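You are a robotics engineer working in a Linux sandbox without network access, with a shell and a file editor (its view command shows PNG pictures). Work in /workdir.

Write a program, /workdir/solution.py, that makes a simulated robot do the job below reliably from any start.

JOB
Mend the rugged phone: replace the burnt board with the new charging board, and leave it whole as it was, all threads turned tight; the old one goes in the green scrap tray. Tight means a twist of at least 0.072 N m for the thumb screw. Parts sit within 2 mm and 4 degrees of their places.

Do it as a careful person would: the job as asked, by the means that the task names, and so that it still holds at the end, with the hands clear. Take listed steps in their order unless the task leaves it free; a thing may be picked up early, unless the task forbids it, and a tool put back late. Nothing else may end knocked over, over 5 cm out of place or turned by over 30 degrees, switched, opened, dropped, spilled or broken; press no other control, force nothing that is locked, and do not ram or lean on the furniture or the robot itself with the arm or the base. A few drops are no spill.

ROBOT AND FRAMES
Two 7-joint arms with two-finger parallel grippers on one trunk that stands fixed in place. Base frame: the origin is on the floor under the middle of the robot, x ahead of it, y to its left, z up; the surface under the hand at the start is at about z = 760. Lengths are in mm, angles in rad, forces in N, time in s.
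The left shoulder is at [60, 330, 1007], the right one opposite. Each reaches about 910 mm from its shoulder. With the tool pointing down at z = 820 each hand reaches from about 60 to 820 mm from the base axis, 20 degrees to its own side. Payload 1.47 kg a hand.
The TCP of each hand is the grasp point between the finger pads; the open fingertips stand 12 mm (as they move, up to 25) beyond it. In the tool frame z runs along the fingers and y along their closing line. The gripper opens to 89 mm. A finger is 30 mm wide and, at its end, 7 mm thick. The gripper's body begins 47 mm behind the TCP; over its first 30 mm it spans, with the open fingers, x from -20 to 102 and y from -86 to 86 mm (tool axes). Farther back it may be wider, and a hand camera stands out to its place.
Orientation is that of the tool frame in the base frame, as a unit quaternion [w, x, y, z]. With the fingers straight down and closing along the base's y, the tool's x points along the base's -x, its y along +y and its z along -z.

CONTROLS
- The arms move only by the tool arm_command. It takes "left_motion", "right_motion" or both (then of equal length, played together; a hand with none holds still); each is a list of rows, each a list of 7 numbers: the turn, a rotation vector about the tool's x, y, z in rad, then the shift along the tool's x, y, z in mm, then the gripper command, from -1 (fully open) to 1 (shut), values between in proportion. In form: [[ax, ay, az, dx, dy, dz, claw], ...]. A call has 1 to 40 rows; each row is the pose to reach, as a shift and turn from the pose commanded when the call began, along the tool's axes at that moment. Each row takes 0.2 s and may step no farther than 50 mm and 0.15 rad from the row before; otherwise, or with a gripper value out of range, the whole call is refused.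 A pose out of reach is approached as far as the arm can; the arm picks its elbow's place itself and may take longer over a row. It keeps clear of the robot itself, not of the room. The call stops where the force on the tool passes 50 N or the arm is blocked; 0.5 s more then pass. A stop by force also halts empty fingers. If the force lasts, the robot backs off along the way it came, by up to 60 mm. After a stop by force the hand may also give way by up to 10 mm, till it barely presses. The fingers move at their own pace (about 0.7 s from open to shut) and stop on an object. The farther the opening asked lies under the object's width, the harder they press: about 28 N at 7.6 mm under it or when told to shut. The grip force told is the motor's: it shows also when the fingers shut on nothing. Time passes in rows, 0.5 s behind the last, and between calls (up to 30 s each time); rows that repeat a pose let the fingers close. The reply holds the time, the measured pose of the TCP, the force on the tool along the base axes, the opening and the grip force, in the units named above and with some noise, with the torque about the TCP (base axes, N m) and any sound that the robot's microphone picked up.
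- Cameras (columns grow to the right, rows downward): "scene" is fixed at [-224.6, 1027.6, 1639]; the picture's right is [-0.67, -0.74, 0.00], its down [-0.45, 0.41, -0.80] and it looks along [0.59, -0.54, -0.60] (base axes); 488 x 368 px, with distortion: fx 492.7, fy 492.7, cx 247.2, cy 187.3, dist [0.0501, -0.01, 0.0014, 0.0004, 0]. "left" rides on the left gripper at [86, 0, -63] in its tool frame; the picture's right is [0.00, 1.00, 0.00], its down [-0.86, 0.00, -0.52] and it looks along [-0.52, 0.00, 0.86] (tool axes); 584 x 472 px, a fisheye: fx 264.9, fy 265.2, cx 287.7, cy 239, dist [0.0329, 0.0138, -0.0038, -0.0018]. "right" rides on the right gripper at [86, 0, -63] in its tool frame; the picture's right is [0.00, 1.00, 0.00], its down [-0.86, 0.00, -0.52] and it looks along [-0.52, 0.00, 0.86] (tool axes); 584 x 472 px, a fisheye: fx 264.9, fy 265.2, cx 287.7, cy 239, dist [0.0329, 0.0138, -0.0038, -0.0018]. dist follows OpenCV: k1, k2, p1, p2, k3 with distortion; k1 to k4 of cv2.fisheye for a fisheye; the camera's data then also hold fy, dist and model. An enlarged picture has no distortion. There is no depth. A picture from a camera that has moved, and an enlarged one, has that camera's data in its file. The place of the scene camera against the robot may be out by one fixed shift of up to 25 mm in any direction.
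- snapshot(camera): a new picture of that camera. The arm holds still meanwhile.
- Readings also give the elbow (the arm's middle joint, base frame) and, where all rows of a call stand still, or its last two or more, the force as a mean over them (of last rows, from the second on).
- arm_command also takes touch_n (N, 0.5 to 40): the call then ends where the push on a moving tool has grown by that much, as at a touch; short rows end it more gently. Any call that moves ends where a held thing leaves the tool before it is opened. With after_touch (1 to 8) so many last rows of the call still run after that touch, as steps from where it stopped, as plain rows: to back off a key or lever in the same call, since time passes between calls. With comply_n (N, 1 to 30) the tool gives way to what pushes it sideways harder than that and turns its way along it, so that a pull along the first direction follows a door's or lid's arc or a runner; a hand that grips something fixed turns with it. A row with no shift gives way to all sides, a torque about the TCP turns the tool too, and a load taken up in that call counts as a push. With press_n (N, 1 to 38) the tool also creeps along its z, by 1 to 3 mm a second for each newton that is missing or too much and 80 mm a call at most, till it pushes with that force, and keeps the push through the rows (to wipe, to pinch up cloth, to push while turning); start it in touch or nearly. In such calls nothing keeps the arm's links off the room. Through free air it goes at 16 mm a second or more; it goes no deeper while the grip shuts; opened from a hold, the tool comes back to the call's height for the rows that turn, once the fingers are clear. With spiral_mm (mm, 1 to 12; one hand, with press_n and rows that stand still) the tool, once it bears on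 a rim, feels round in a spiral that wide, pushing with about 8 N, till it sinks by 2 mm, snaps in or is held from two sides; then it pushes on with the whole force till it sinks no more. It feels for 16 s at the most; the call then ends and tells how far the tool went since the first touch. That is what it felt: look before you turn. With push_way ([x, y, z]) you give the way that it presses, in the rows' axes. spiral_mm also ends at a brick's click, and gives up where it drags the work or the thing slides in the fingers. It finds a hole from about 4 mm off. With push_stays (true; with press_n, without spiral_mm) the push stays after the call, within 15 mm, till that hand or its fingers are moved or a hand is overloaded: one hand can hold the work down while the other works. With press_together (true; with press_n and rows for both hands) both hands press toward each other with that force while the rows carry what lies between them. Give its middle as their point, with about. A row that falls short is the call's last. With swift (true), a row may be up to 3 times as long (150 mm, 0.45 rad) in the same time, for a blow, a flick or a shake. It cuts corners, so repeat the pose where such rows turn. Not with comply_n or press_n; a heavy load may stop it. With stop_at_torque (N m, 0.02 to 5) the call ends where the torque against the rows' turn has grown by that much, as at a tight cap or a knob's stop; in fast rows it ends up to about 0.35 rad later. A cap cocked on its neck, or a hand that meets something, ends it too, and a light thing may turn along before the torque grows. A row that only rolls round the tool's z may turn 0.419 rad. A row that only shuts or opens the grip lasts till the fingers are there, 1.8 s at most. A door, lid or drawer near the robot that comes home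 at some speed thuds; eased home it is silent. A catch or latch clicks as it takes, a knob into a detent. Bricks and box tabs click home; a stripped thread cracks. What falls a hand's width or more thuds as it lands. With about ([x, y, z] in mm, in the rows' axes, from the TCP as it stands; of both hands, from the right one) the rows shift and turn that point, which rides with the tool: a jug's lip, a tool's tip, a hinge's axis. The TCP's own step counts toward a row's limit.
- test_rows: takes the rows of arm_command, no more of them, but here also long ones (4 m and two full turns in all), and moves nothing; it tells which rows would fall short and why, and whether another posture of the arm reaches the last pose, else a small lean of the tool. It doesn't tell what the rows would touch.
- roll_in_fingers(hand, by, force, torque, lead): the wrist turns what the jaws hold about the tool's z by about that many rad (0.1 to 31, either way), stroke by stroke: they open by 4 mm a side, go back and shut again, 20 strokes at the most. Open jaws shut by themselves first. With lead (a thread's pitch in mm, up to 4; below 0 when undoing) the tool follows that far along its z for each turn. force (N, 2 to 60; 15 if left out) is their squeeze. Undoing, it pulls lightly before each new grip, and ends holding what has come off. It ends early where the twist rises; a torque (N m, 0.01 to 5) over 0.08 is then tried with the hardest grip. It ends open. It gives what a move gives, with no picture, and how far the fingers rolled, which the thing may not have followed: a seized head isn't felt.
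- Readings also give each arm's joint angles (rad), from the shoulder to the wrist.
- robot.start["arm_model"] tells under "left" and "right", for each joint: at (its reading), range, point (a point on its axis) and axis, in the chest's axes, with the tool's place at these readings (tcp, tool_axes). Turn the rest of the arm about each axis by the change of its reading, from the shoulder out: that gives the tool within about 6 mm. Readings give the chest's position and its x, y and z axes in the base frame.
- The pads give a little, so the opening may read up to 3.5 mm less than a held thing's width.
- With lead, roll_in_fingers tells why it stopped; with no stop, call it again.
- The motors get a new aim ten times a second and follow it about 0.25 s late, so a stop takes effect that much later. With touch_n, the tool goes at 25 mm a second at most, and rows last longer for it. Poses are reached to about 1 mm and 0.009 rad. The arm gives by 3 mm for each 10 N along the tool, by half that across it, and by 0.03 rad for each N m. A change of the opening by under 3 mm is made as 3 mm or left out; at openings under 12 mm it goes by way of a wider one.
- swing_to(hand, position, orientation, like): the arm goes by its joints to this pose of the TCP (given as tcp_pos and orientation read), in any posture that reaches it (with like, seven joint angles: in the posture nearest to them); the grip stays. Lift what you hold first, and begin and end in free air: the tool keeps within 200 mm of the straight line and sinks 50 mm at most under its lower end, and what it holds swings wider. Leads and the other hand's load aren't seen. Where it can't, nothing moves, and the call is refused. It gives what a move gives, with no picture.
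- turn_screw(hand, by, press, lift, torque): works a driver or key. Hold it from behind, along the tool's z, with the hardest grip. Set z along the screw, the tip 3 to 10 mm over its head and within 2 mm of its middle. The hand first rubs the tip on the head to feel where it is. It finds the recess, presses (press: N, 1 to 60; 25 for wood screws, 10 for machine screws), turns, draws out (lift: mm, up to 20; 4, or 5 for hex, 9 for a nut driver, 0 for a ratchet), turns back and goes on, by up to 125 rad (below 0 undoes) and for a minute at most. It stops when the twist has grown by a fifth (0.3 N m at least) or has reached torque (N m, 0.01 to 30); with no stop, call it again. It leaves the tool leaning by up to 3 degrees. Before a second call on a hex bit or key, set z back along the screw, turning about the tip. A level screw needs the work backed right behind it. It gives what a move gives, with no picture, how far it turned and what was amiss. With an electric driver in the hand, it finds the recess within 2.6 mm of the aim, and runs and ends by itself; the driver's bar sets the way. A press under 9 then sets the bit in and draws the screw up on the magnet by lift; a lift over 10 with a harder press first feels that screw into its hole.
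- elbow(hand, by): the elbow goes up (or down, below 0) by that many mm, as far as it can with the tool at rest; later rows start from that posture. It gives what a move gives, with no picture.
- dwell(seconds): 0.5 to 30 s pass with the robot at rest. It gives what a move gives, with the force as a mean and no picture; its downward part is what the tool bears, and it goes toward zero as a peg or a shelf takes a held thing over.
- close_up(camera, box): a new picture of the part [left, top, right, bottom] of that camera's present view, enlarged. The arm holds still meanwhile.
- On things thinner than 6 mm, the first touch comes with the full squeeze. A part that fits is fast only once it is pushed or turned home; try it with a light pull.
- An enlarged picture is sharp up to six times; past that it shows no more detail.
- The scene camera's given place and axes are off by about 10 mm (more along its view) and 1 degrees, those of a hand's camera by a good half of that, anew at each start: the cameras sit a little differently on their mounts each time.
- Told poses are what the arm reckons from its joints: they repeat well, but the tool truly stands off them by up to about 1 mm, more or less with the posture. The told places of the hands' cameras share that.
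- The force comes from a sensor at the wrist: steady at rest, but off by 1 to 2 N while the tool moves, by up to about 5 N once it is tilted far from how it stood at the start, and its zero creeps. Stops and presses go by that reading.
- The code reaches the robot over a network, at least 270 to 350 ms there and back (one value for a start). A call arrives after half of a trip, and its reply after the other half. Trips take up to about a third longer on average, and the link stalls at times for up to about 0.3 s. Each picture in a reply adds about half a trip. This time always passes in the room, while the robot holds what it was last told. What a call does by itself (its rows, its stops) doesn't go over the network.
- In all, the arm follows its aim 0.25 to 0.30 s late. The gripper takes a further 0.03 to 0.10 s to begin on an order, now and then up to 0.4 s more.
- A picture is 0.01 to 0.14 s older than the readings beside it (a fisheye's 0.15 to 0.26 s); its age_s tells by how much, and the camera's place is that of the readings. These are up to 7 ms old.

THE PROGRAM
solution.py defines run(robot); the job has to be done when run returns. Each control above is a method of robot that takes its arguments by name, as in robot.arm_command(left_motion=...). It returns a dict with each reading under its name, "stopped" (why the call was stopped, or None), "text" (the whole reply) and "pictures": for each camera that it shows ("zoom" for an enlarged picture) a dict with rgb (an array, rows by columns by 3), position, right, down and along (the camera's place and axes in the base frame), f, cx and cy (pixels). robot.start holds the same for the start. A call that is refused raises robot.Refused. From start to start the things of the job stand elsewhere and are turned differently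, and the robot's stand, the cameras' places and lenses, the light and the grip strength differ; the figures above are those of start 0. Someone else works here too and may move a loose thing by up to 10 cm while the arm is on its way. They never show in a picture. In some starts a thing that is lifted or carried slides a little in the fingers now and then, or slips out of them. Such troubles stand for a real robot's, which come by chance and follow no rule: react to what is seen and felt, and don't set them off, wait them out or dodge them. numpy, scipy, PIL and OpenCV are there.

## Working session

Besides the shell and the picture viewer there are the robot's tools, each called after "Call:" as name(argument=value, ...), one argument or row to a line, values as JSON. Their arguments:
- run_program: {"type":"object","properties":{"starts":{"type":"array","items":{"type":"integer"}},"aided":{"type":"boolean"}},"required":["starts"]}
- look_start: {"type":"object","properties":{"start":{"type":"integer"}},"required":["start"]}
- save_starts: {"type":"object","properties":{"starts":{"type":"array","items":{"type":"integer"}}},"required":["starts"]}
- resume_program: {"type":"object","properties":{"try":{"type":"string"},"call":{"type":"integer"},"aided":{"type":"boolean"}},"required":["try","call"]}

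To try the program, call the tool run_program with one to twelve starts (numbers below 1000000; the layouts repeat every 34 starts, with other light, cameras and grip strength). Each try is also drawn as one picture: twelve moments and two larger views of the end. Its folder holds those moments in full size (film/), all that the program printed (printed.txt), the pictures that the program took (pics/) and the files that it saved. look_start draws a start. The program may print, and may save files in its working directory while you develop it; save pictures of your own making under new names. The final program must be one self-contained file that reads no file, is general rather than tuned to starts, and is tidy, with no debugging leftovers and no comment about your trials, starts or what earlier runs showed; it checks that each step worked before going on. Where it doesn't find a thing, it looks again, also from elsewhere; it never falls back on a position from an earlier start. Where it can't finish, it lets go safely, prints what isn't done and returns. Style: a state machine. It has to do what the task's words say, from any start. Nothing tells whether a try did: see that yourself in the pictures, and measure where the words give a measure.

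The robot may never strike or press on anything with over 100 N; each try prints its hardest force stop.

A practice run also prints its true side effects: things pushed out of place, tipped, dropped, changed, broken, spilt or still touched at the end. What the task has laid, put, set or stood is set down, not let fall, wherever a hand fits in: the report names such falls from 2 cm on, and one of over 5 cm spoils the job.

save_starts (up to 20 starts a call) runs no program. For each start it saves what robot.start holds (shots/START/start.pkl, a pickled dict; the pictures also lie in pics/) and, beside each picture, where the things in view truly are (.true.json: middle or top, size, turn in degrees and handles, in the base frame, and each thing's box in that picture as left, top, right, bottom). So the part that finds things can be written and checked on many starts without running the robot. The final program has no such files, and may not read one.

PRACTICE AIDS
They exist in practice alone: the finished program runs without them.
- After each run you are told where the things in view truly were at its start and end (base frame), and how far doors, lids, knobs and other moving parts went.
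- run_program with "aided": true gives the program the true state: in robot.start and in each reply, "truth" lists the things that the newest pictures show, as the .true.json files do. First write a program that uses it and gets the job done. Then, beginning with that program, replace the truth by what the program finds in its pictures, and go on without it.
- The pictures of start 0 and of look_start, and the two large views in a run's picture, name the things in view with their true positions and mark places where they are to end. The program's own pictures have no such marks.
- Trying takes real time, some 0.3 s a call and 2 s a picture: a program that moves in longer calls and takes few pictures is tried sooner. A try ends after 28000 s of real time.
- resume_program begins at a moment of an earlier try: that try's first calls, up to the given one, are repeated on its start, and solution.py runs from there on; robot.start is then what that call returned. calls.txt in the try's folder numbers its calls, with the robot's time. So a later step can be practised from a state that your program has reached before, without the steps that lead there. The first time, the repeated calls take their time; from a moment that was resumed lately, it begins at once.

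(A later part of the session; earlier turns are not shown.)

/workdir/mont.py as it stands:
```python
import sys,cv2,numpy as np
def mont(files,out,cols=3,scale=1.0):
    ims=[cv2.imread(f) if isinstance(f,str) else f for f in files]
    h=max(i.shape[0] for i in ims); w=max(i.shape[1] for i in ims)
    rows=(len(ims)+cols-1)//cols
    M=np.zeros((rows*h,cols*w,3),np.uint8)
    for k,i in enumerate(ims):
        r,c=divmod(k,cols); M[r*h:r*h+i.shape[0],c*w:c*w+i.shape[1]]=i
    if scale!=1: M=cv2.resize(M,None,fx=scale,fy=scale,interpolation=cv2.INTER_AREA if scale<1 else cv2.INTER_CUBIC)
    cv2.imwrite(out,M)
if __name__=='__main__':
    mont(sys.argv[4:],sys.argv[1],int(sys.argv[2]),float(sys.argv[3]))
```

Call:
run_program(
  starts=[0,17,21,2],
  aided=true,
)

```text
start 0: the program ran to its end; ended at 50 s after 25 calls; force stops 0; side effects: none; picture: runs/009_start0/film.png
truly, at the start (base frame, mm): phone holder middle [541.0, -2.0, 769.0], turned -64.0 degrees; rugged phone middle [541.0, -2.0, 783.0], turned -64.0 degrees; charging board middle [676.0, 279.0, 774.0], turned -82.0 degrees; back shell middle [541.0, -2.0, 794.0], turned -64.0 degrees; thumb screw middle [507.0, 67.0, 797.0], turned -64.0 degrees; thumb screw middle [575.0, -71.0, 797.0], turned -64.0 degrees; green scrap tray top [490.0, 213.0, 764.0], turned -95.0 degrees; scrap tray middle [490.0, 213.0, 772.0], turned -95.0 degrees; red cloth middle [609.0, -368.0, 786.0], its own corners [[618.0, -289.0, 762.0], [630.0, -373.0, 775.0], [559.0, -437.0, 760.0], [539.0, -471.0, 812.0]], 22% lying open; screw dish middle [715.0, -225.0, 767.0], turned -90.0 degrees; spare part tray middle [675.0, 243.0, 767.0], turned -82.0 degrees
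truly, at the end (base frame, mm): phone holder middle [541.0, -2.0, 769.0], turned -64.0 degrees; rugged phone middle [541.0, -2.0, 783.0], turned -64.0 degrees; charging board middle [676.0, 279.0, 774.0], turned -82.0 degrees; back shell middle [541.0, -2.0, 794.0], turned -64.0 degrees; thumb screw middle [507.0, 67.0, 797.0], turned -64.0 degrees; thumb screw middle [575.0, -71.0, 797.0], turned -64.0 degrees; green scrap tray top [490.0, 213.0, 764.0], turned -95.0 degrees; spare part tray middle [675.0, 243.0, 767.0], turned -82.0 degrees; scrap tray middle [490.0, 213.0, 772.0], turned -95.0 degrees; opening strip middle [880.0, 319.0, 772.0], turned -85.0 degrees; tiny screw middle [809.0, 447.0, 778.0], turned -90.0 degrees; tweezer leg middle [889.0, 367.0, 776.0], turned to -0.0 degrees (shut 0.0, open 3.0); tweezers middle [898.0, 368.0, 772.0], turned -106.0 degrees; tiny screw middle [809.0, 475.0, 778.0], turned -90.0 degrees; speaker module middle [811.0, 477.0, 778.0], turned -90.0 degrees; flat bit middle [920.0, 220.0, 776.0], turned -93.0 degrees
truly, parts that move: wallet flap turns from 178 (shut) to 0 (open) degrees: 0 at the start, 0 to 0 on the way, 0 at the end; temperature dial turns from 0 (shut) to 120 (open) degrees: 0 at the start, 0 to 0 on the way, 0 at the end; tweezer leg turns from 0 (shut) to 3 (open) degrees: -0 at the start, -0 to -0 on the way, -0 at the end

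start 17: the program ran to its end; ended at 48 s after 25 calls; force stops 0; side effects: none; picture: runs/009_start17/film.png
truly, at the start (base frame, mm): phone holder middle [582.0, -161.0, 769.0], turned -62.0 degrees; rugged phone middle [582.0, -161.0, 783.0], turned -62.0 degrees; charging board middle [769.0, 107.0, 774.0], turned -87.0 degrees; back shell middle [582.0, -161.0, 794.0], turned -62.0 degrees; thumb screw middle [546.0, -93.0, 797.0], turned -62.0 degrees; thumb screw middle [617.0, -229.0, 797.0], turned -62.0 degrees; green scrap tray top [547.0, 86.0, 764.0], turned -81.0 degrees; scrap tray middle [547.0, 86.0, 772.0], turned -81.0 degrees; spare part tray middle [765.0, 72.0, 767.0], turned -87.0 degrees; rugged phone leaflet middle [706.0, 390.0, 893.0], turned -93.0 degrees
truly, at the end (base frame, mm): phone holder middle [582.0, -161.0, 769.0], turned -62.0 degrees; rugged phone middle [582.0, -161.0, 783.0], turned -62.0 degrees; charging board middle [769.0, 107.0, 774.0], turned -87.0 degrees; back shell middle [582.0, -161.0, 794.0], turned -62.0 degrees; thumb screw middle [546.0, -93.0, 797.0], turned -62.0 degrees; thumb screw middle [617.0, -229.0, 797.0], turned -62.0 degrees; green scrap tray top [547.0, 86.0, 764.0], turned -81.0 degrees; spare part tray middle [765.0, 72.0, 767.0], turned -87.0 degrees; opening strip middle [929.0, 169.0, 772.0], turned -85.0 degrees; scrap tray middle [547.0, 86.0, 772.0], turned -81.0 degrees; tweezer leg middle [939.0, 218.0, 776.0], turned to -0.0 degrees (shut 0.0, open 3.0); tweezers middle [948.0, 218.0, 772.0], turned -106.0 degrees; flat bit middle [970.0, 70.0, 776.0], turned -93.0 degrees; star bit middle [969.0, 55.0, 776.0], turned -93.0 degrees; cross bit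 middle [971.0, 62.0, 776.0], turned -93.0 degrees; flat bit middle [970.0, 48.0, 776.0], turned -93.0 degrees
truly, parts that move: wallet flap turns from 178 (shut) to 0 (open) degrees: 0 at the start, 0 to 0 on the way, 0 at the end; temperature dial turns from 0 (shut) to 120 (open) degrees: 0 at the start, 0 to 0 on the way, 0 at the end; tweezer leg turns from 0 (shut) to 3 (open) degrees: -0 at the start, -0 to -0 on the way, -0 at the end

start 21: the program ran to its end; ended at 48 s after 25 calls; force stops 0; side effects: none; picture: runs/009_start21/film.png
truly, at the start (base frame, mm): phone holder middle [718.0, -281.0, 769.0], turned -99.0 degrees; rugged phone middle [718.0, -281.0, 783.0], turned -99.0 degrees; charging board middle [867.0, 127.0, 774.0], turned -99.0 degrees; back shell middle [718.0, -281.0, 794.0], turned -99.0 degrees; thumb screw middle [730.0, -205.0, 797.0], turned -99.0 degrees; thumb screw middle [705.0, -358.0, 797.0], turned -99.0 degrees; green scrap tray top [652.0, 74.0, 764.0], turned -109.0 degrees; scrap tray middle [652.0, 74.0, 772.0], turned -109.0 degrees
truly, at the end (base frame, mm): phone holder middle [718.0, -281.0, 769.0], turned -99.0 degrees; rugged phone middle [718.0, -281.0, 783.0], turned -99.0 degrees; charging board middle [867.0, 127.0, 774.0], turned -99.0 degrees; back shell middle [718.0, -281.0, 794.0], turned -99.0 degrees; thumb screw middle [730.0, -205.0, 797.0], turned -99.0 degrees; thumb screw middle [705.0, -358.0, 797.0], turned -99.0 degrees; green scrap tray top [652.0, 74.0, 764.0], turned -109.0 degrees; spare part tray middle [856.0, 94.0, 767.0], turned -99.0 degrees; scrap tray middle [652.0, 74.0, 772.0], turned -109.0 degrees; opening strip middle [1030.0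, 169.0, 772.0], turned -85.0 degrees; tweezer leg middle [1039.0, 217.0, 776.0], turned to -0.0 degrees (shut 0.0, open 3.0); tweezers middle [1048.0, 218.0, 772.0], turned -106.0 degrees; speaker module middle [961.0, 327.0, 778.0], turned -90.0 degrees; red cloth middle [759.0, -518.0, 786.0], its own corners [[768.0, -439.0, 762.0], [780.0, -523.0, 775.0], [709.0, -587.0, 760.0], [689.0, -621.0, 812.0]], 22% lying open; flat bit middle [1070.0, 70.0, 776.0], turned -93.0 degrees; cross bit middle [1071.0, 62.0, 776.0], turned -93.0 degrees
truly, parts that move: temperature dial turns from 0 (shut) to 120 (open) degrees: 0 at the start, 0 to 0 on the way, 0 at the end; warming plate switch turns from -12 (shut) to 12 (open) degrees: -12 at the start, -12 to -12 on the way, -12 at the end; wallet flap turns from 178 (shut) to 0 (open) degrees: 0 at the start, 0 to 0 on the way, 0 at the end; charger switch turns from -12 (shut) to 12 (open) degrees: -12 at the start, -12 to -12 on the way, -12 at the end; tweezer leg turns from 0 (shut) to 3 (open) degrees: -0 at the start, -0 to -0 on the way, -0 at the end

start 2: the program ran to its end; ended at 47 s after 25 calls; force stops 0; side effects: none; picture: runs/009_start2/film.png
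truly, at the start (base frame, mm): phone holder middle [623.0, 0.0, 769.0], turned -110.0 degrees; rugged phone middle [623.0, 0.0, 783.0], turned -110.0 degrees; charging board middle [796.0, 286.0, 774.0], turned -103.0 degrees; back shell middle [623.0, 0.0, 794.0], turned -110.0 degrees; thumb screw middle [650.0, 73.0, 797.0], turned -110.0 degrees; thumb screw middle [597.0, -72.0, 797.0], turned -110.0 degrees; green scrap tray top [634.0, 258.0, 764.0], turned -100.0 degrees; scrap tray middle [634.0, 258.0, 772.0], turned -100.0 degrees; red cloth middle [709.0, -368.0, 786.0], its own corners [[718.0, -289.0, 762.0], [730.0, -373.0, 775.0], [659.0, -437.0, 760.0], [639.0, -471.0, 812.0]], 22% lying open
truly, at the end (base frame, mm): phone holder middle [623.0, 0.0, 769.0], turned -110.0 degrees; rugged phone middle [623.0, 0.0, 783.0], turned -110.0 degrees; charging board middle [796.0, 286.0, 774.0], turned -103.0 degrees; back shell middle [623.0, 0.0, 794.0], turned -110.0 degrees; thumb screw middle [650.0, 73.0, 797.0], turned -110.0 degrees; thumb screw middle [597.0, -72.0, 797.0], turned -110.0 degrees; green scrap tray top [634.0, 258.0, 764.0], turned -100.0 degrees; spare part tray middle [782.0, 253.0, 767.0], turned -103.0 degrees; scrap tray middle [634.0, 258.0, 772.0], turned -100.0 degrees; opening strip middle [980.0, 319.0, 772.0], turned -85.0 degrees; tweezer leg middle [989.0, 367.0, 776.0], turned to -0.0 degrees (shut 0.0, open 3.0); tweezers middle [998.0, 368.0, 772.0], turned -106.0 degrees; speaker module middle [911.0, 477.0, 778.0], turned -90.0 degrees; pointed spudger middle [1030.0, 347.0, 775.0], turned -81.0 degrees; tiny screw middle [995.0, 447.0, 778.0], turned -90.0 degrees; opened phone middle [974.0, 477.0, 776.0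], turned -90.0 degrees
truly, parts that move: wallet flap turns from 178 (shut) to 0 (open) degrees: 0 at the start, 0 to 0 on the way, 0 at the end; temperature dial turns from 0 (shut) to 120 (open) degrees: 0 at the start, 0 to 0 on the way, 0 at the end; tweezer leg turns from 0 (shut) to 3 (open) degrees: -0 at the start, -0 to -0 on the way, -0 at the end
```

```bash
cd /workdir; ls runs; for r in runs/0{09,10,11,12}*; do grep -E "tilt|stopped" $r/log.txt | cut -c1-200; tail -1 $r/log.txt | cut -c1-120; done; python3 mont.py v/a.png 4 0.75 $(for r in runs/0{09,10,11,12}*; do echo $r/r0z.png $r/l0z.png $r/lbz.png $r/sc.png; done)
```

```text
003_start0
004_start0
005_start0
006_start0
007_start0
008_start0
009_start0
009_start17
009_start2
009_start21
tilt 0.0 [ 0.  0. -1.]
tilt 10.0 [ 0.17195825  0.02416716 -0.98480775]
move[660.5 276.8 862.6] left t 47.2 [660.7, 277.2, 862.3] F [-0.3, 0.3, -0.3] M [-0.05, -0.06, -0.01] w 50.0 0.0 stop: N
tilt 0.08726646259971647 [ 0.06348466 -0.0597145  -0.9961947 ]
tilt 10.0 [ 0.1734102   0.00908804 -0.98480775]
move[753.4 106.2 862.6] left t 45.4 [753.4, 107.4, 862.6] F [0.1, 0.2, 0.0] M [-0.03, 0.03, -0.01] w 49.9 0.1 stop: None
tilt 0.0 [ 0.  0. -1.]
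tilt 10.0 [ 0.16919759 -0.03906234 -0.98480775]
move[780.8 289.5 862.6] left t 44.4 [780.9, 290.2, 862.0] F [0.1, 0.0, -0.3] M [0.0, 0.02, 0.0] w 50.2 0.1 stop: None {}
tilt 0.4363323129985824 [ 0.30969191 -0.28757106 -0.90630779]
tilt 29.999999999999996 [ 0.49384417 -0.07821723 -0.8660254 ]
move[822.6 134.  851.9] left t 45.9 [822.9, 133.6, 851.6] F [0.3, -0.2, 0.4] M [0.03, 0.06, 0.01] w 50.0 0.2 stop: None grep: runs/010*/log.txt: No such file or directory
tail: cannot open 'runs/010*/log.txt' for reading: No such file or directory
grep: runs/011*/log.txt: No such file or directory
tail: cannot open 'runs/011*/log.txt' for reading: No such file or directory
grep: runs/012*/log.txt: No such file or directory
tail: cannot open 'runs/012*/log.txt' for reading: No such file or directory
[ WARN:0@0.147] global loadsave.cpp:275 findDecoder imread_('runs/010*/r0z.png'): can't open/read file: check file path/integrity
[ WARN:0@0.148] global loadsave.cpp:275 findDecoder imread_('runs/010*/l0z.png'): can't open/read file: check file path/integrity
[ WARN:0@0.148] global loadsave.cpp:275 findDecoder imread_('runs/010*/lbz.png'): can't open/read file: check file path/integrity
[ WARN:0@0.148] global loadsave.cpp:275 findDecoder imread_('runs/010*/sc.png'): can't open/read file: check file path/integrity
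[ WARN:0@0.148] global loadsave.cpp:275 findDecoder imread_('runs/011*/r0z.png'): can't open/read file: check file path/integrity
[ WARN:0@0.148] global loadsave.cpp:275 findDecoder imread_('runs/011*/l0z.png'): can't open/read file: check file path/integrity
[ WARN:0@0.148] global loadsave.cpp:275 findDecoder imread_('runs/011*/lbz.png'): can't open/read file: check file path/integrity
[ WARN:0@0.148] global loadsave.cpp:275 findDecoder imread_('runs/011*/sc.png'): can't open/read file: check file path/integrity
[ WARN:0@0.148] global loadsave.cpp:275 findDecoder imread_('runs/012*/r0z.png'): can't open/read file: check file path/integrity
[ WARN:0@0.148] global loadsave.cpp:275 findDecoder imread_('runs/012*/l0z.png'): can't open/read file: check file path/integrity
[ WARN:0@0.148] global loadsave.cpp:275 findDecoder imread_('runs/012*/lbz.png'): can't open/read file: check file path/integrity
[ WARN:0@0.148] global loadsave.cpp:275 findDecoder imread_('runs/012*/sc.png'): can't open/read file: check file path/integrity
Traceback (most recent call last):
  File "/workdir/mont.py", line 12, in <module>
    mont(sys.argv[4:],sys.argv[1],int(sys.argv[2]),float(sys.argv[3]))
    ~~~~^^^^^^^^^^^^^^^^^^^^^^^^^^^^^^^^^^^^^^^^^^^^^^^^^^^^^^^^^^^^^^
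  File "/workdir/mont.py", line 4, in mont
    h=max(i.shape[0] for i in ims); w=max(i.shape[1] for i in ims)
  File "/workdir/mont.py", line 4, in <genexpr>
    h=max(i.shape[0] for i in ims); w=max(i.shape[1] for i in ims)
          ^^^^^^^
AttributeError: 'NoneType' object has no attribute 'shape'
```

View /workdir/v/a.png

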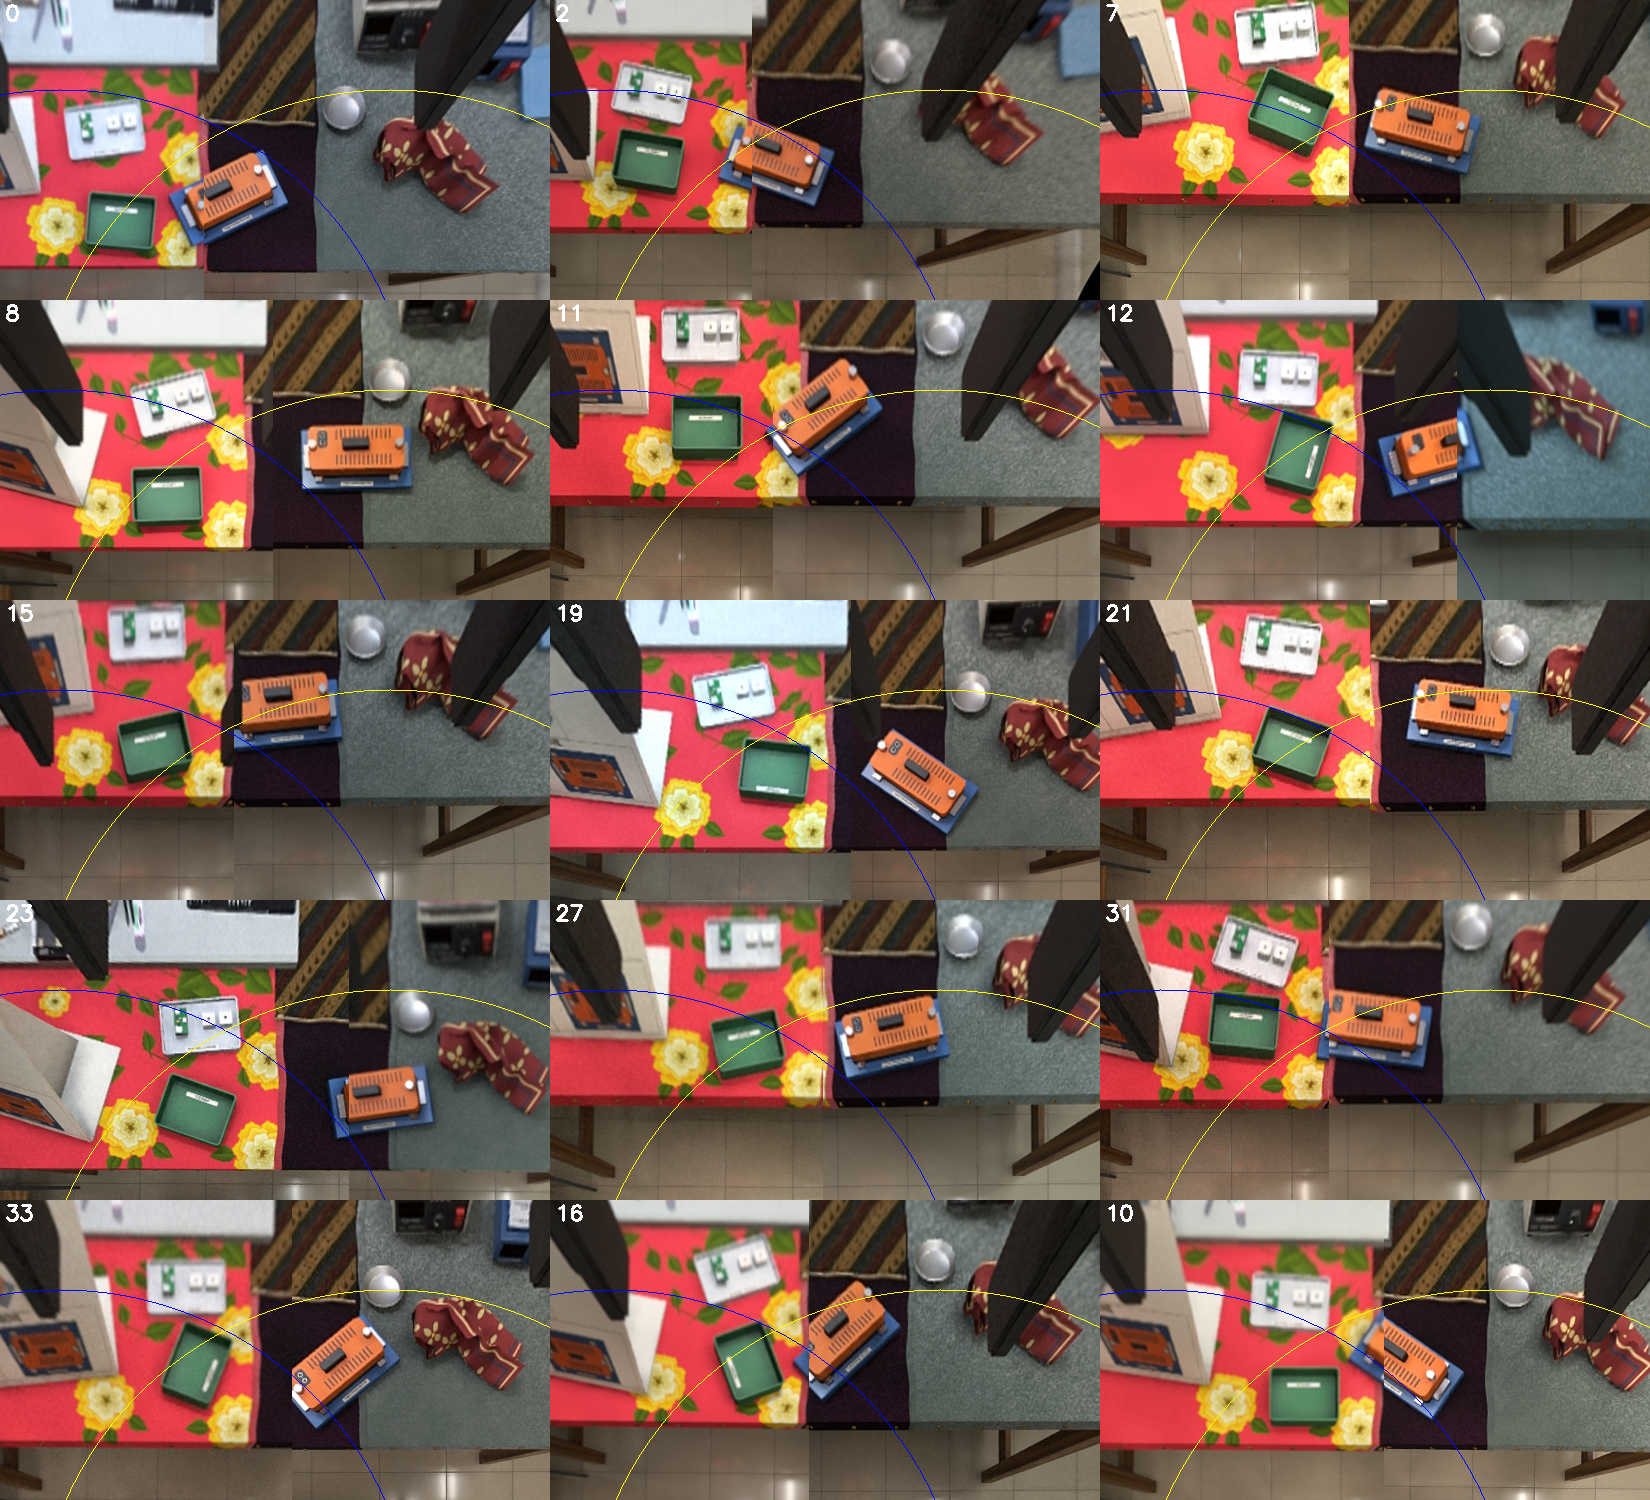

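```bash
cd /workdir
python3 mont.py v/a.png 4 0.7 $(for r in runs/009_start{0,17,21}; do echo $r/r0z.png $r/l0z.png $r/lbz.png $r/sc.png; done)
python3 - <<'E'
import pickle,glob
for r in sorted(glob.glob('runs/009*')):
    T=pickle.load(open(r+'/T.pkl','rb'))
    print(r,[(t['centre'],t['yaw']) for t in T.values() if 'leaflet' in t['name']])
E
```

```text
runs/009_start0 []
runs/009_start17 [([706.0, 390.0, 893.0], -93.0)]
runs/009_start2 [([706.0, 580.0, 893.0], -92.0)]
runs/009_start21 [([775.0, 436.0, 893.0], -80.0)]
```

View /workdir/v/a.png

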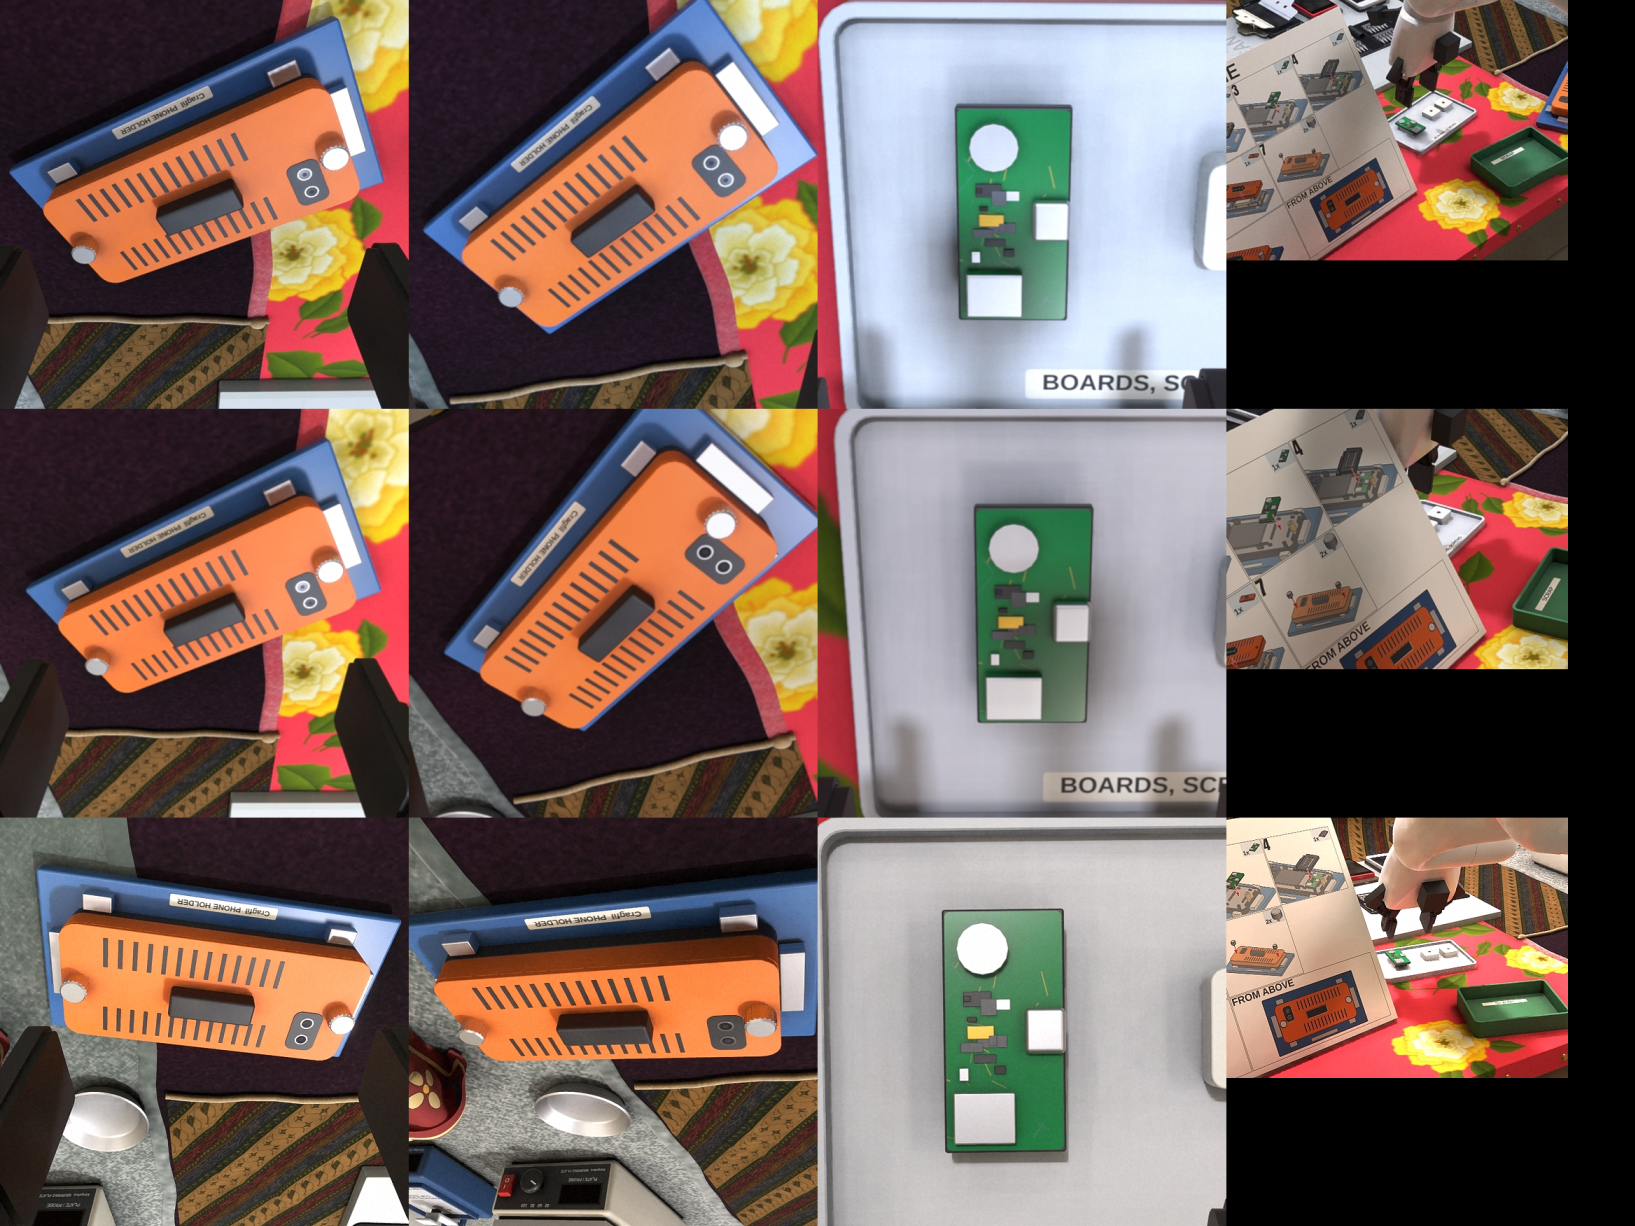

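```bash
cd /workdir; mkdir -p src; cat > src/10_vision.py <<'E'
# ---------------------------------------------------------------- geometry

UP = np.array([0.0, 0.0, 1.0])


def rot(axis, angle):
    return Rotation.from_euler(axis, angle).as_matrix()


def rotvec(v):
    return Rotation.from_rotvec(v).as_matrix()


def wrap(angle):
    return (angle + np.pi) % (2 * np.pi) - np.pi


class Pose:
    """A rigid frame. `a @ b` chains two frames, `a(points)` maps points out of the frame."""

    def __init__(self, p=(0, 0, 0), R=None):
        self.p = np.array(p, float)
        self.R = np.eye(3) if R is None else np.array(R, float)

    @staticmethod
    def level(x, y, z, yaw=0.0):
        return Pose((x, y, z), rot("z", yaw))

    def __matmul__(self, other):
        return Pose(self(other.p), self.R @ other.R)

    def __call__(self, points):
        return np.asarray(points, float) @ self.R.T + self.p

    def inv(self):
        return Pose(-self.R.T @ self.p, self.R.T)

    def moved(self, shift):
        return Pose(self.p + shift, self.R)

    def at_height(self, z):
        return Pose((self.p[0], self.p[1], z), self.R)

    def nudged(self, six):
        """Shifted and turned along its own axes by [dx, dy, dz, rx, ry, rz]."""
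        return self @ Pose(six[:3], rotvec(six[3:]))

    @property
    def yaw(self):
        return float(np.arctan2(self.R[1, 0], self.R[0, 0]))

    @property
    def tilt(self):
        return float(np.arccos(np.clip(abs(self.R[2, 2]), 0, 1)))

    @property
    def angle(self):
        return float(np.linalg.norm(Rotation.from_matrix(self.R).as_rotvec()))


def rectangle(x0, x1, y0, y1):
    return np.array([[x0, y0], [x1, y0], [x1, y1], [x0, y1]], float)


def disc(x, y, radius, corners=20):
    a = np.arange(corners) * 2 * np.pi / corners
    return np.c_[x + radius * np.cos(a), y + radius * np.sin(a)]


def raised(outline, z):
    return np.c_[outline, np.full(len(outline), z)]


# ---------------------------------------------------------------- pictures

class View:
    """A picture and the camera that took it; `mount` corrects the camera's told place."""

    def __init__(self, picture, mount=None):
        self.picture = picture
        self.rgb = np.asarray(picture["rgb"], np.float32)
        u, _, vt = np.linalg.svd(np.column_stack([picture[k] for k in ("right", "down", "along")]))
        self.told = Pose(picture["position"], u @ vt)
        self.camera = self.told @ (mount or Pose())

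    def project(self, points, camera=None):
        x, y, z = np.atleast_2d((camera or self.camera).inv()(points)).T
        pic = self.picture
        if pic.get("model") == "fisheye":
            r = np.hypot(x, y) + 1e-9
            t = np.arctan2(r, z)
            scale = t * np.polyval([*pic["dist"][3::-1], 1], t * t) / r
        else:
            scale = 1 / np.maximum(z, 1e-3)
        return np.c_[pic["cx"] + pic["f"] * x * scale, pic["cy"] + pic.get("fy", pic["f"]) * y * scale]

    def inside(self, uv, margin=1):
        rows, columns = self.rgb.shape[:2]
        return ((uv[..., 0] >= margin) & (uv[..., 0] < columns - 1 - margin)
                & (uv[..., 1] >= margin) & (uv[..., 1] < rows - 1 - margin))

    def pixels_per_mm(self, point):
        return self.picture["f"] / np.linalg.norm(point - self.camera.p)

    def plan(self, frame, half_x, half_y, step):
        return Plan(self, frame, half_x, half_y, step)


class Plan:
    """A view resampled onto the x-y plane of a frame: columns run along x, rows along y."""

    def __init__(self, view, frame, half_x, half_y, step):
        self.frame, self.step = frame, step
        self.middle = np.array([round(half_x / step), round(half_y / step)])
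        columns, rows = np.meshgrid(np.arange(2 * self.middle[0] + 1), np.arange(2 * self.middle[1] + 1))
        self.points = self.point(np.c_[columns.ravel(), rows.ravel()]).reshape(*rows.shape, 3)
        uv = view.project(self.points.reshape(-1, 3)).reshape(*rows.shape, 2).astype(np.float32)
        rgb = view.rgb
        blur = 0.4 * step * view.pixels_per_mm(frame.p)
        if blur > 0.5:
            rgb = cv2.GaussianBlur(rgb, (0, 0), blur)
        self.rgb = cv2.remap(rgb, uv[..., 0], uv[..., 1], cv2.INTER_LINEAR, borderMode=cv2.BORDER_REPLICATE)
        self.seen = view.inside(uv)

    def point(self, cells):
        return self.frame(raised((np.atleast_2d(cells) - self.middle) * self.step, 0))

    def cell(self, points):
        return np.atleast_2d(self.frame.inv()(points))[:, :2] / self.step + self.middle
E
cat > vlib.py <<'E'
import numpy as np, cv2, pickle, glob, sys, time
from scipy.spatial.transform import Rotation
from scipy.optimize import least_squares
from scipy import ndimage
from mont import mont
for f in sorted(glob.glob('/workdir/src/[1-8]*.py')): exec(compile(open(f).read(),f,'exec'))
def load(f): return pickle.load(open(f,'rb'))['pic']
def grid(plan,every=10):
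    im=np.ascontiguousarray(np.clip(plan.rgb,0,255).astype(np.uint8)[...,::-1]); ov=im.copy()
    hx,hy=plan.middle*plan.step
    for x in range(-int(hx//every)*every,int(hx)+1,every):
        c=int(round(x/plan.step+plan.middle[0])); cv2.line(ov,(c,0),(c,im.shape[0]),(255,255,0),1); cv2.putText(im,str(x),(c+2,12),0,.4,(0,255,255),1)
    for y in range(-int(hy//every)*every,int(hy)+1,every):
        c=int(round(y/plan.step+plan.middle[1])); cv2.line(ov,(0,c),(im.shape[1],c),(255,255,0),1); cv2.putText(im,str(y),(2,c-2),0,.4,(0,255,255),1)
    return cv2.addWeighted(im,.7,ov,.3,0)
np.set_printoptions(precision=2,suppress=True,linewidth=160)
E
cat > t1.py <<'E'
from vlib import *
v=View(load('runs/003_start0/phone_z.pkl'))
p=v.plan(Pose.level(541,-2,795,np.radians(-64)),100,50,0.15)
cv2.imwrite('v/a.png',grid(p))
o=p.rgb[...,0]-p.rgb[...,2]
for y in (-20,22):
    r=o[int(y/.15+p.middle[1])]; m=r<50
    e=np.nonzero(np.diff(m.astype(int)))[0]; print((e+.5-p.middle[0])*.15)
E
python3 t1.py
```

```text
[-89.47 -84.83 -33.52 -31.27 -25.12 -22.88 -16.88 -14.62  -8.62  -6.38  -0.38   1.88   8.03  10.28  16.27  18.52  24.68  26.93  32.92  35.32  41.32  43.57
  49.73  51.98  57.97  60.38  66.38  68.77  93.38]
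[-89.62 -84.52 -67.27 -49.12 -33.23 -30.97 -24.97 -22.72 -16.72 -14.47  -8.47  -6.08  -0.07   2.17   8.17  10.57  16.57  18.82  24.82  27.22  33.23  35.48
  41.62  43.88  50.02  52.27  58.42  60.67  66.83  68.92  93.52]
```

View /workdir/v/a.png

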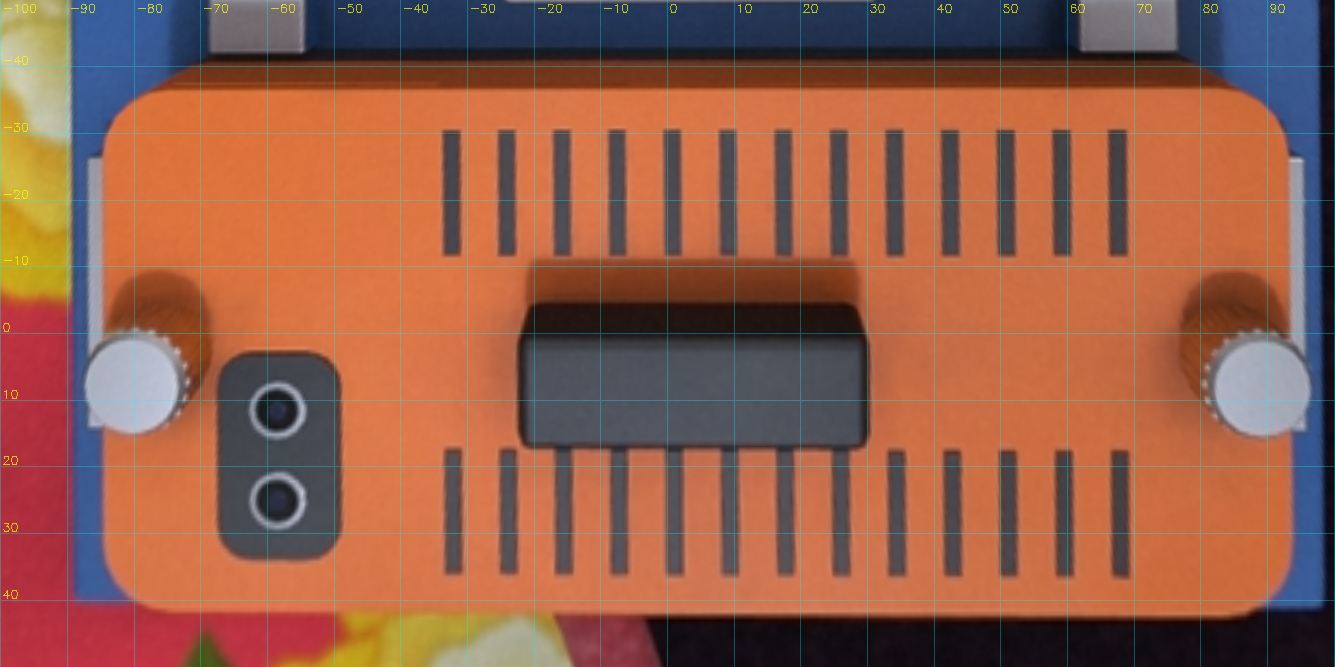

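```bash
cd /workdir; cat > src/20_match.py <<'E'
# ---------------------------------------------------------------- matching patterns to pictures

class Patch:
    """A flat, evenly coloured area of a part. With `against`, its rim serves for exact fits."""

    def __init__(self, outline, z, colour, against=None):
        self.outline, self.z = np.asarray(outline, float), z
        self.colour = None if colour is None else np.array(colour, float)
        self.against = against


class Pattern:
    """What a part looks like from above, in its own frame."""

    def __init__(self, patches, spacing):
        self.patches = patches
        points, normals, weights = [], [], []
        for patch in patches:
            if patch.against is None:
                continue
            weight = patch.colour - patch.against
            for a, b in zip(patch.outline, np.roll(patch.outline, -1, axis=0)):
                length = np.linalg.norm(b - a)
                count = max(1, int(length / spacing))
                for k in range(count):
                    points.append([*(a + (b - a) * (k + 1) / (count + 1)), patch.z])
                    normals.append([(b[1] - a[1]) / length, (a[0] - b[0]) / length, 0])
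                    weights.append(weight / np.linalg.norm(weight))
        self.points, self.normals, self.weights = map(np.array, (points, normals, weights))
        self.radius = max(np.linalg.norm(patch.outline, axis=1).max() for patch in patches)

    def paint(self, yaw, step):
        """The pattern as a small picture and the mask of its known cells."""
        fine, half = 3, int(self.radius / step) + 2
        size = 2 * half + 1
        canvas = np.zeros((size * fine, size * fine, 4), np.float32)
        for patch in self.patches:
            cells = (patch.outline @ rot("z", yaw)[:2, :2].T / step + half + 0.5) * fine - 0.5
            value = (0, 0, 0, 0) if patch.colour is None else (*patch.colour, 1)
            cv2.fillPoly(canvas, [np.round(cells * 16).astype(np.int32)], value, shift=4)
        canvas = cv2.resize(canvas, (size, size), interpolation=cv2.INTER_AREA)
        cover = cv2.GaussianBlur(canvas, (0, 0), 0.7)
        return cover[..., :3] / np.maximum(cover[..., 3:], 1e-3), (canvas[..., 3] > 0.9).astype(np.float32)


def search(view, pattern, around, reach, yaws, step, keep=3):
    """The likeliest level poses of a pattern within `reach` of a point, as (likeness, pose)."""
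    half = reach + pattern.radius + 3 * step
    plan = view.plan(Pose(around), half, half, step)
    image = plan.rgb - plan.rgb.mean()
    squares = (image ** 2).sum(2)
    best = best_yaw = None
    for yaw in yaws:
        colours, mask = pattern.paint(yaw, step)
        cells = mask.sum()
        template = (colours - (colours * mask[..., None]).sum() / (3 * cells)) * mask[..., None]
        product = cv2.matchTemplate(image, template.astype(np.float32), cv2.TM_CCORR)
        total = cv2.matchTemplate(image.sum(2), mask, cv2.TM_CCORR)
        spread = cv2.matchTemplate(squares, mask, cv2.TM_CCORR) - total ** 2 / (3 * cells)
        likeness = product / np.sqrt((np.maximum(spread, 0) + 200 * cells) * (template ** 2).sum())
        if best is None:
            best, best_yaw = likeness, np.full(likeness.shape, yaw)
        best_yaw = np.where(likeness > best, yaw, best_yaw)
        best = np.maximum(best, likeness)
    rim = (image.shape[0] - best.shape[0]) // 2
    best = np.where(plan.seen[rim:-rim, rim:-rim], best, -1).astype(np.float32)
    found = []
    for _ in range(keep):
        _, likeness, _, cell = cv2.minMaxLoc(best)
        found.append((likeness, Pose(plan.point(np.add(cell, rim))[0], rot("z", best_yaw[cell[1], cell[0]]))))
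        cv2.circle(best, cell, max(2, int(4 / step)), -1, -1)
    return found


class Edges:
    """Where a pattern's rims truly lie in a view, sought within `reach` mm of where a pose puts them."""

    def __init__(self, view, pattern, pose, reach, camera=None):
        world = pose(pattern.points)
        normals = pattern.normals @ pose.R.T
        uv = view.project(world, camera)
        along = view.project(world + np.cross(pose.R[:, 2], normals), camera) - uv
        along /= np.linalg.norm(along, axis=1, keepdims=True) + 1e-9
        across = np.c_[-along[:, 1], along[:, 0]]
        scale = ((view.project(world + normals, camera) - uv) * across).sum(1)
        across *= np.sign(scale)[:, None]
        scale = np.maximum(np.abs(scale), 1e-3)
        span = int(2 * np.clip(reach * np.median(scale), 2, 40)) + 6
        offsets = 0.5 * np.arange(-span, span + 1)
        profile = 0
        for side in (-1.0, 0.0, 1.0):
            at = (uv + side * along)[:, None] + offsets[:, None] * across[:, None]
            at = at.astype(np.float32)
            colours = cv2.remap(view.rgb, at[..., 0], at[..., 1], cv2.INTER_CUBIC)
            profile = profile + (colours * pattern.weights[:, None]).sum(2) / 3
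        fall = -2 * ndimage.gaussian_filter1d(profile, 2.0, axis=1, order=1)
        rows = np.arange(len(uv))
        peak = 5 + np.argmax((fall * (1 - 0.4 * (offsets / offsets[-1]) ** 2))[:, 5:-5], axis=1)
        before, here, after = (fall[rows, peak + k] for k in (-1, 0, 1))
        shift = np.clip((after - before) / np.maximum(2 * (2 * here - before - after), 1e-6), -1, 1)
        self.visible = view.inside(uv, 4) & ~view.hidden(world)
        strong = (here > 3.0) & (here >= before - 0.05 * here) & (here >= after - 0.05 * here)
        self.used = self.visible & strong
        self.view, self.points = view, pattern.points[self.used]
        self.across, self.scale = across[self.used], scale[self.used]
        self.pixels = (uv + (offsets[peak] + 0.5 * shift)[:, None] * across)[self.used]

    def misses(self, pose, camera=None):
        """How far, in mm, each rim point lies from the edge found for it."""
        if not len(self.points):
            return np.zeros(0)
        return ((self.view.project(pose(self.points), camera) - self.pixels) * self.across).sum(1) / self.scale

    def agreement(self, pose, camera=None):
        near = np.abs(self.misses(pose, camera)) < np.maximum(0.3, 0.8 / self.scale)
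        return near.sum() / max(self.visible.sum(), 0.4 * len(self.visible))


def robust(misses, scale):
    return np.sign(misses) * np.sqrt(np.log1p((misses / scale) ** 2))


LEVEL = (30, 30, 0.01, 1e-4, 1e-4, 0.5)
FREE = (30, 30, 30, 0.5, 0.5, 0.5)


def fit(views, pattern, pose, doubt=LEVEL, reaches=(2.5, 1.2, 0.6)):
    """Refines a pose on the edges in some views; `doubt` is how far each of its six numbers may be off."""
    doubt, six = np.array(doubt, float), np.zeros(6)
    for reach in reaches:
        edges = [Edges(view, pattern, pose.nudged(six * doubt), reach) for view in views]

        def errors(x):
            trial = pose.nudged(x * doubt)
            return np.concatenate([robust(e.misses(trial), 0.25 * reach) for e in edges] + [x])

        six = least_squares(errors, six, x_scale="jac", max_nfev=25).x
    pose = pose.nudged(six * doubt)
    return pose, float(np.mean([e.agreement(pose) for e in edges]))


def solve_mount(sightings, pattern, pose, pose_doubt):
    """How a hand's camera truly sits, and where the pattern is, from (view, fitted pose) pairs."""
    doubt = np.r_[[6, 6, 6, 0.012, 0.012, 0.012], pose_doubt]
    edges = [Edges(view, pattern, seen, 0.6) for view, seen in sightings]
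    targets = [view.camera.inv()(seen(pattern.points[::12])) for view, seen in sightings]

    def unpack(x):
        x = x * doubt
        return Pose(x[:3], rotvec(x[3:6])), pose.nudged(x[6:])

    def rough(x):
        mount, trial = unpack(x)
        return np.concatenate([((view.told @ mount).inv()(trial(pattern.points[::12])) - target).ravel()
                               for (view, _), target in zip(sightings, targets)] + [x])

    def exact(x):
        mount, trial = unpack(x)
        return np.concatenate([robust(e.misses(trial, e.view.told @ mount), 0.4) for e in edges] + [x])

    x = least_squares(exact, least_squares(rough, np.zeros(12)).x, x_scale="jac", max_nfev=40).x
    mount, pose = unpack(x)
    return mount, pose, max(np.median(np.abs(e.misses(pose, e.view.told @ mount))) for e in edges)
E
python3 - <<'E'
s=open('/workdir/src/10_vision.py').read()
s=s.replace('''    def __init__(self, picture, mount=None):
        self.picture = picture
''','''    def __init__(self, picture, mount=None, tool=None, width=OPEN):
        self.picture, self.tool, self.width = picture, tool, width
''')
s=s.replace('''    def pixels_per_mm''','''    def hidden(self, points):
        """Which points the hand's own fingers cover."""
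        covered = np.zeros(len(points), bool)
        if self.tool is None:
            return covered
        eye = self.tool.inv()(self.camera.p)
        rays = self.tool.inv()(points) - eye + 1e-9
        for side in (-1, 1):
            corners = np.array([[-16, side * (self.width / 2 - 0.5), -50],
                                [16, side * (self.width / 2 + 14), tip_length(self.width) + 1]])
            hits = (corners[:, None] - eye) / rays
            enter, leave = hits.min(0).max(1), hits.max(0).min(1)
            covered |= (enter < leave) & (enter < 1)
        return covered

    def pixels_per_mm''')
s=s.replace('''UP = np.array([0.0, 0.0, 1.0])
''','''UP = np.array([0.0, 0.0, 1.0])
OPEN = 88.8


def tip_length(width):
    """How far the fingertips stand beyond the TCP at an opening."""
    return float(np.interp(width, (0, 14, 26, 40, 56, 72, OPEN), (24.5, 25.3, 25.3, 24.3, 22.1, 18.2, 12.2)))
''')
open('/workdir/src/10_vision.py','w').write(s)
E
cat > src/30_parts.py <<'E'
# ---------------------------------------------------------------- the parts

ORANGE, SLATE, WHITE = (215, 110, 55), (70, 70, 75), (215, 215, 225)

SHELL_PATTERN = Pattern(
    [Patch([[-86, -28], [-76, -38], [76, -38], [86, -28], [86, 28], [76, 38], [-76, 38], [-86, 28]], 0, ORANGE),
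     Patch(rectangle(-69.4, -51.5, 0, 30), 0, SLATE)]
    + [Patch(rectangle(x - 1.1, x + 1.1, y, y + 18), 0, SLATE, ORANGE)
       for x in -35.5 + 8 * np.arange(13) for y in (-32, 14)]
    + [Patch(rectangle(-25, 25, -9, 9), 0, SLATE), Patch(disc(-77, 0, 12), 0, None), Patch(disc(77, 0, 12), 0, None)],
    spacing=3.0)
E
cat >> vlib.py <<'E'
def Rq(q): return Rotation.from_quat([q[1],q[2],q[3],q[0]]).as_matrix()
def lv(f,h,mount=None):
    d=pickle.load(open(f,'rb')); r=d['rep']
    return View(d['pic'],mount,Pose(r[h+'_tcp_pos'],Rq(r[h+'_orientation'])),r[h+'_width'])
def ps(p): return '%s yaw %.2f tilt %.2f'%(p.p,np.degrees(p.yaw),np.degrees(p.tilt))
def six(m): return '%s %s'%(m.p,np.degrees(Rotation.from_matrix(m.R).as_rotvec()))
E
cat > t2.py <<'E'
from vlib import *
M={}
for s in (0,17,21,2):
    T=pickle.load(open(f'runs/009_start{s}/T.pkl','rb'))
    ph=[t for t in T.values() if t['name']=='rugged phone'][0]; c=np.array([*ph['centre'][:2],795.]); yaw=np.radians(ph['yaw'])
    print('start',s,c,ph['yaw'])
    S=[]
    for n in ('r0z','r1z','r2z','l0z'):
        v=lv(f'runs/009_start{s}/{n}.pkl','right' if n[0]=='r' else 'left'); t=time.time()
        f=search(v,SHELL_PATTERN,c,25,yaw+np.radians(np.arange(-6,7,3)),1.5)
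        p,a=fit([v],SHELL_PATTERN,f[0][1],FREE,(3,2,1.2,.6))
        print('  ',n,np.array([x[0] for x in f]),ps(p),round(a,2),round(time.time()-t,2))
        S.append((v,p))
    m,p,e=solve_mount(S[:3],SHELL_PATTERN,Pose.level(*S[0][1].p[:2],795,S[0][1].yaw),(30,30,.01,1e-4,1e-4,.3))
    print('  mount',six(m),'pose',ps(p),e)
    for v,q in S[:3]:
        v2=View(v.picture,m,v.tool,v.width); q2,a=fit([v2],SHELL_PATTERN,p,FREE); print('     ',ps(q2),round(a,2))
    ml,p2,e=solve_mount(S[3:],SHELL_PATTERN,p,(.01,.01,.01,1e-4,1e-4,1e-4))
    print('  left',six(ml),e)
    v=lv(f'runs/009_start{s}/lbz.pkl','left',ml)
    M[s]=dict(right=(m.p,m.R),left=(ml.p,ml.R),pose=(p.p,p.R))
pickle.dump(M,open('mounts.pkl','wb'))
E
python3 t2.py
```

```text
start 0 [541.  -2. 795.] -64.0Traceback (most recent call last):
  File "/workdir/t2.py", line 9, in <module>
    v=lv(f'runs/009_start{s}/{n}.pkl','right' if n[0]=='r' else 'left'); t=time.time()
  File "/workdir/vlib.py", line 20, in lv
    return View(d['pic'],mount,Pose(r[h+'_tcp_pos'],Rq(r[h+'_orientation'])),r[h+'_width'])
                                    ~^^^^^^^^^^^^^^
KeyError: 'right_tcp_pos'
```

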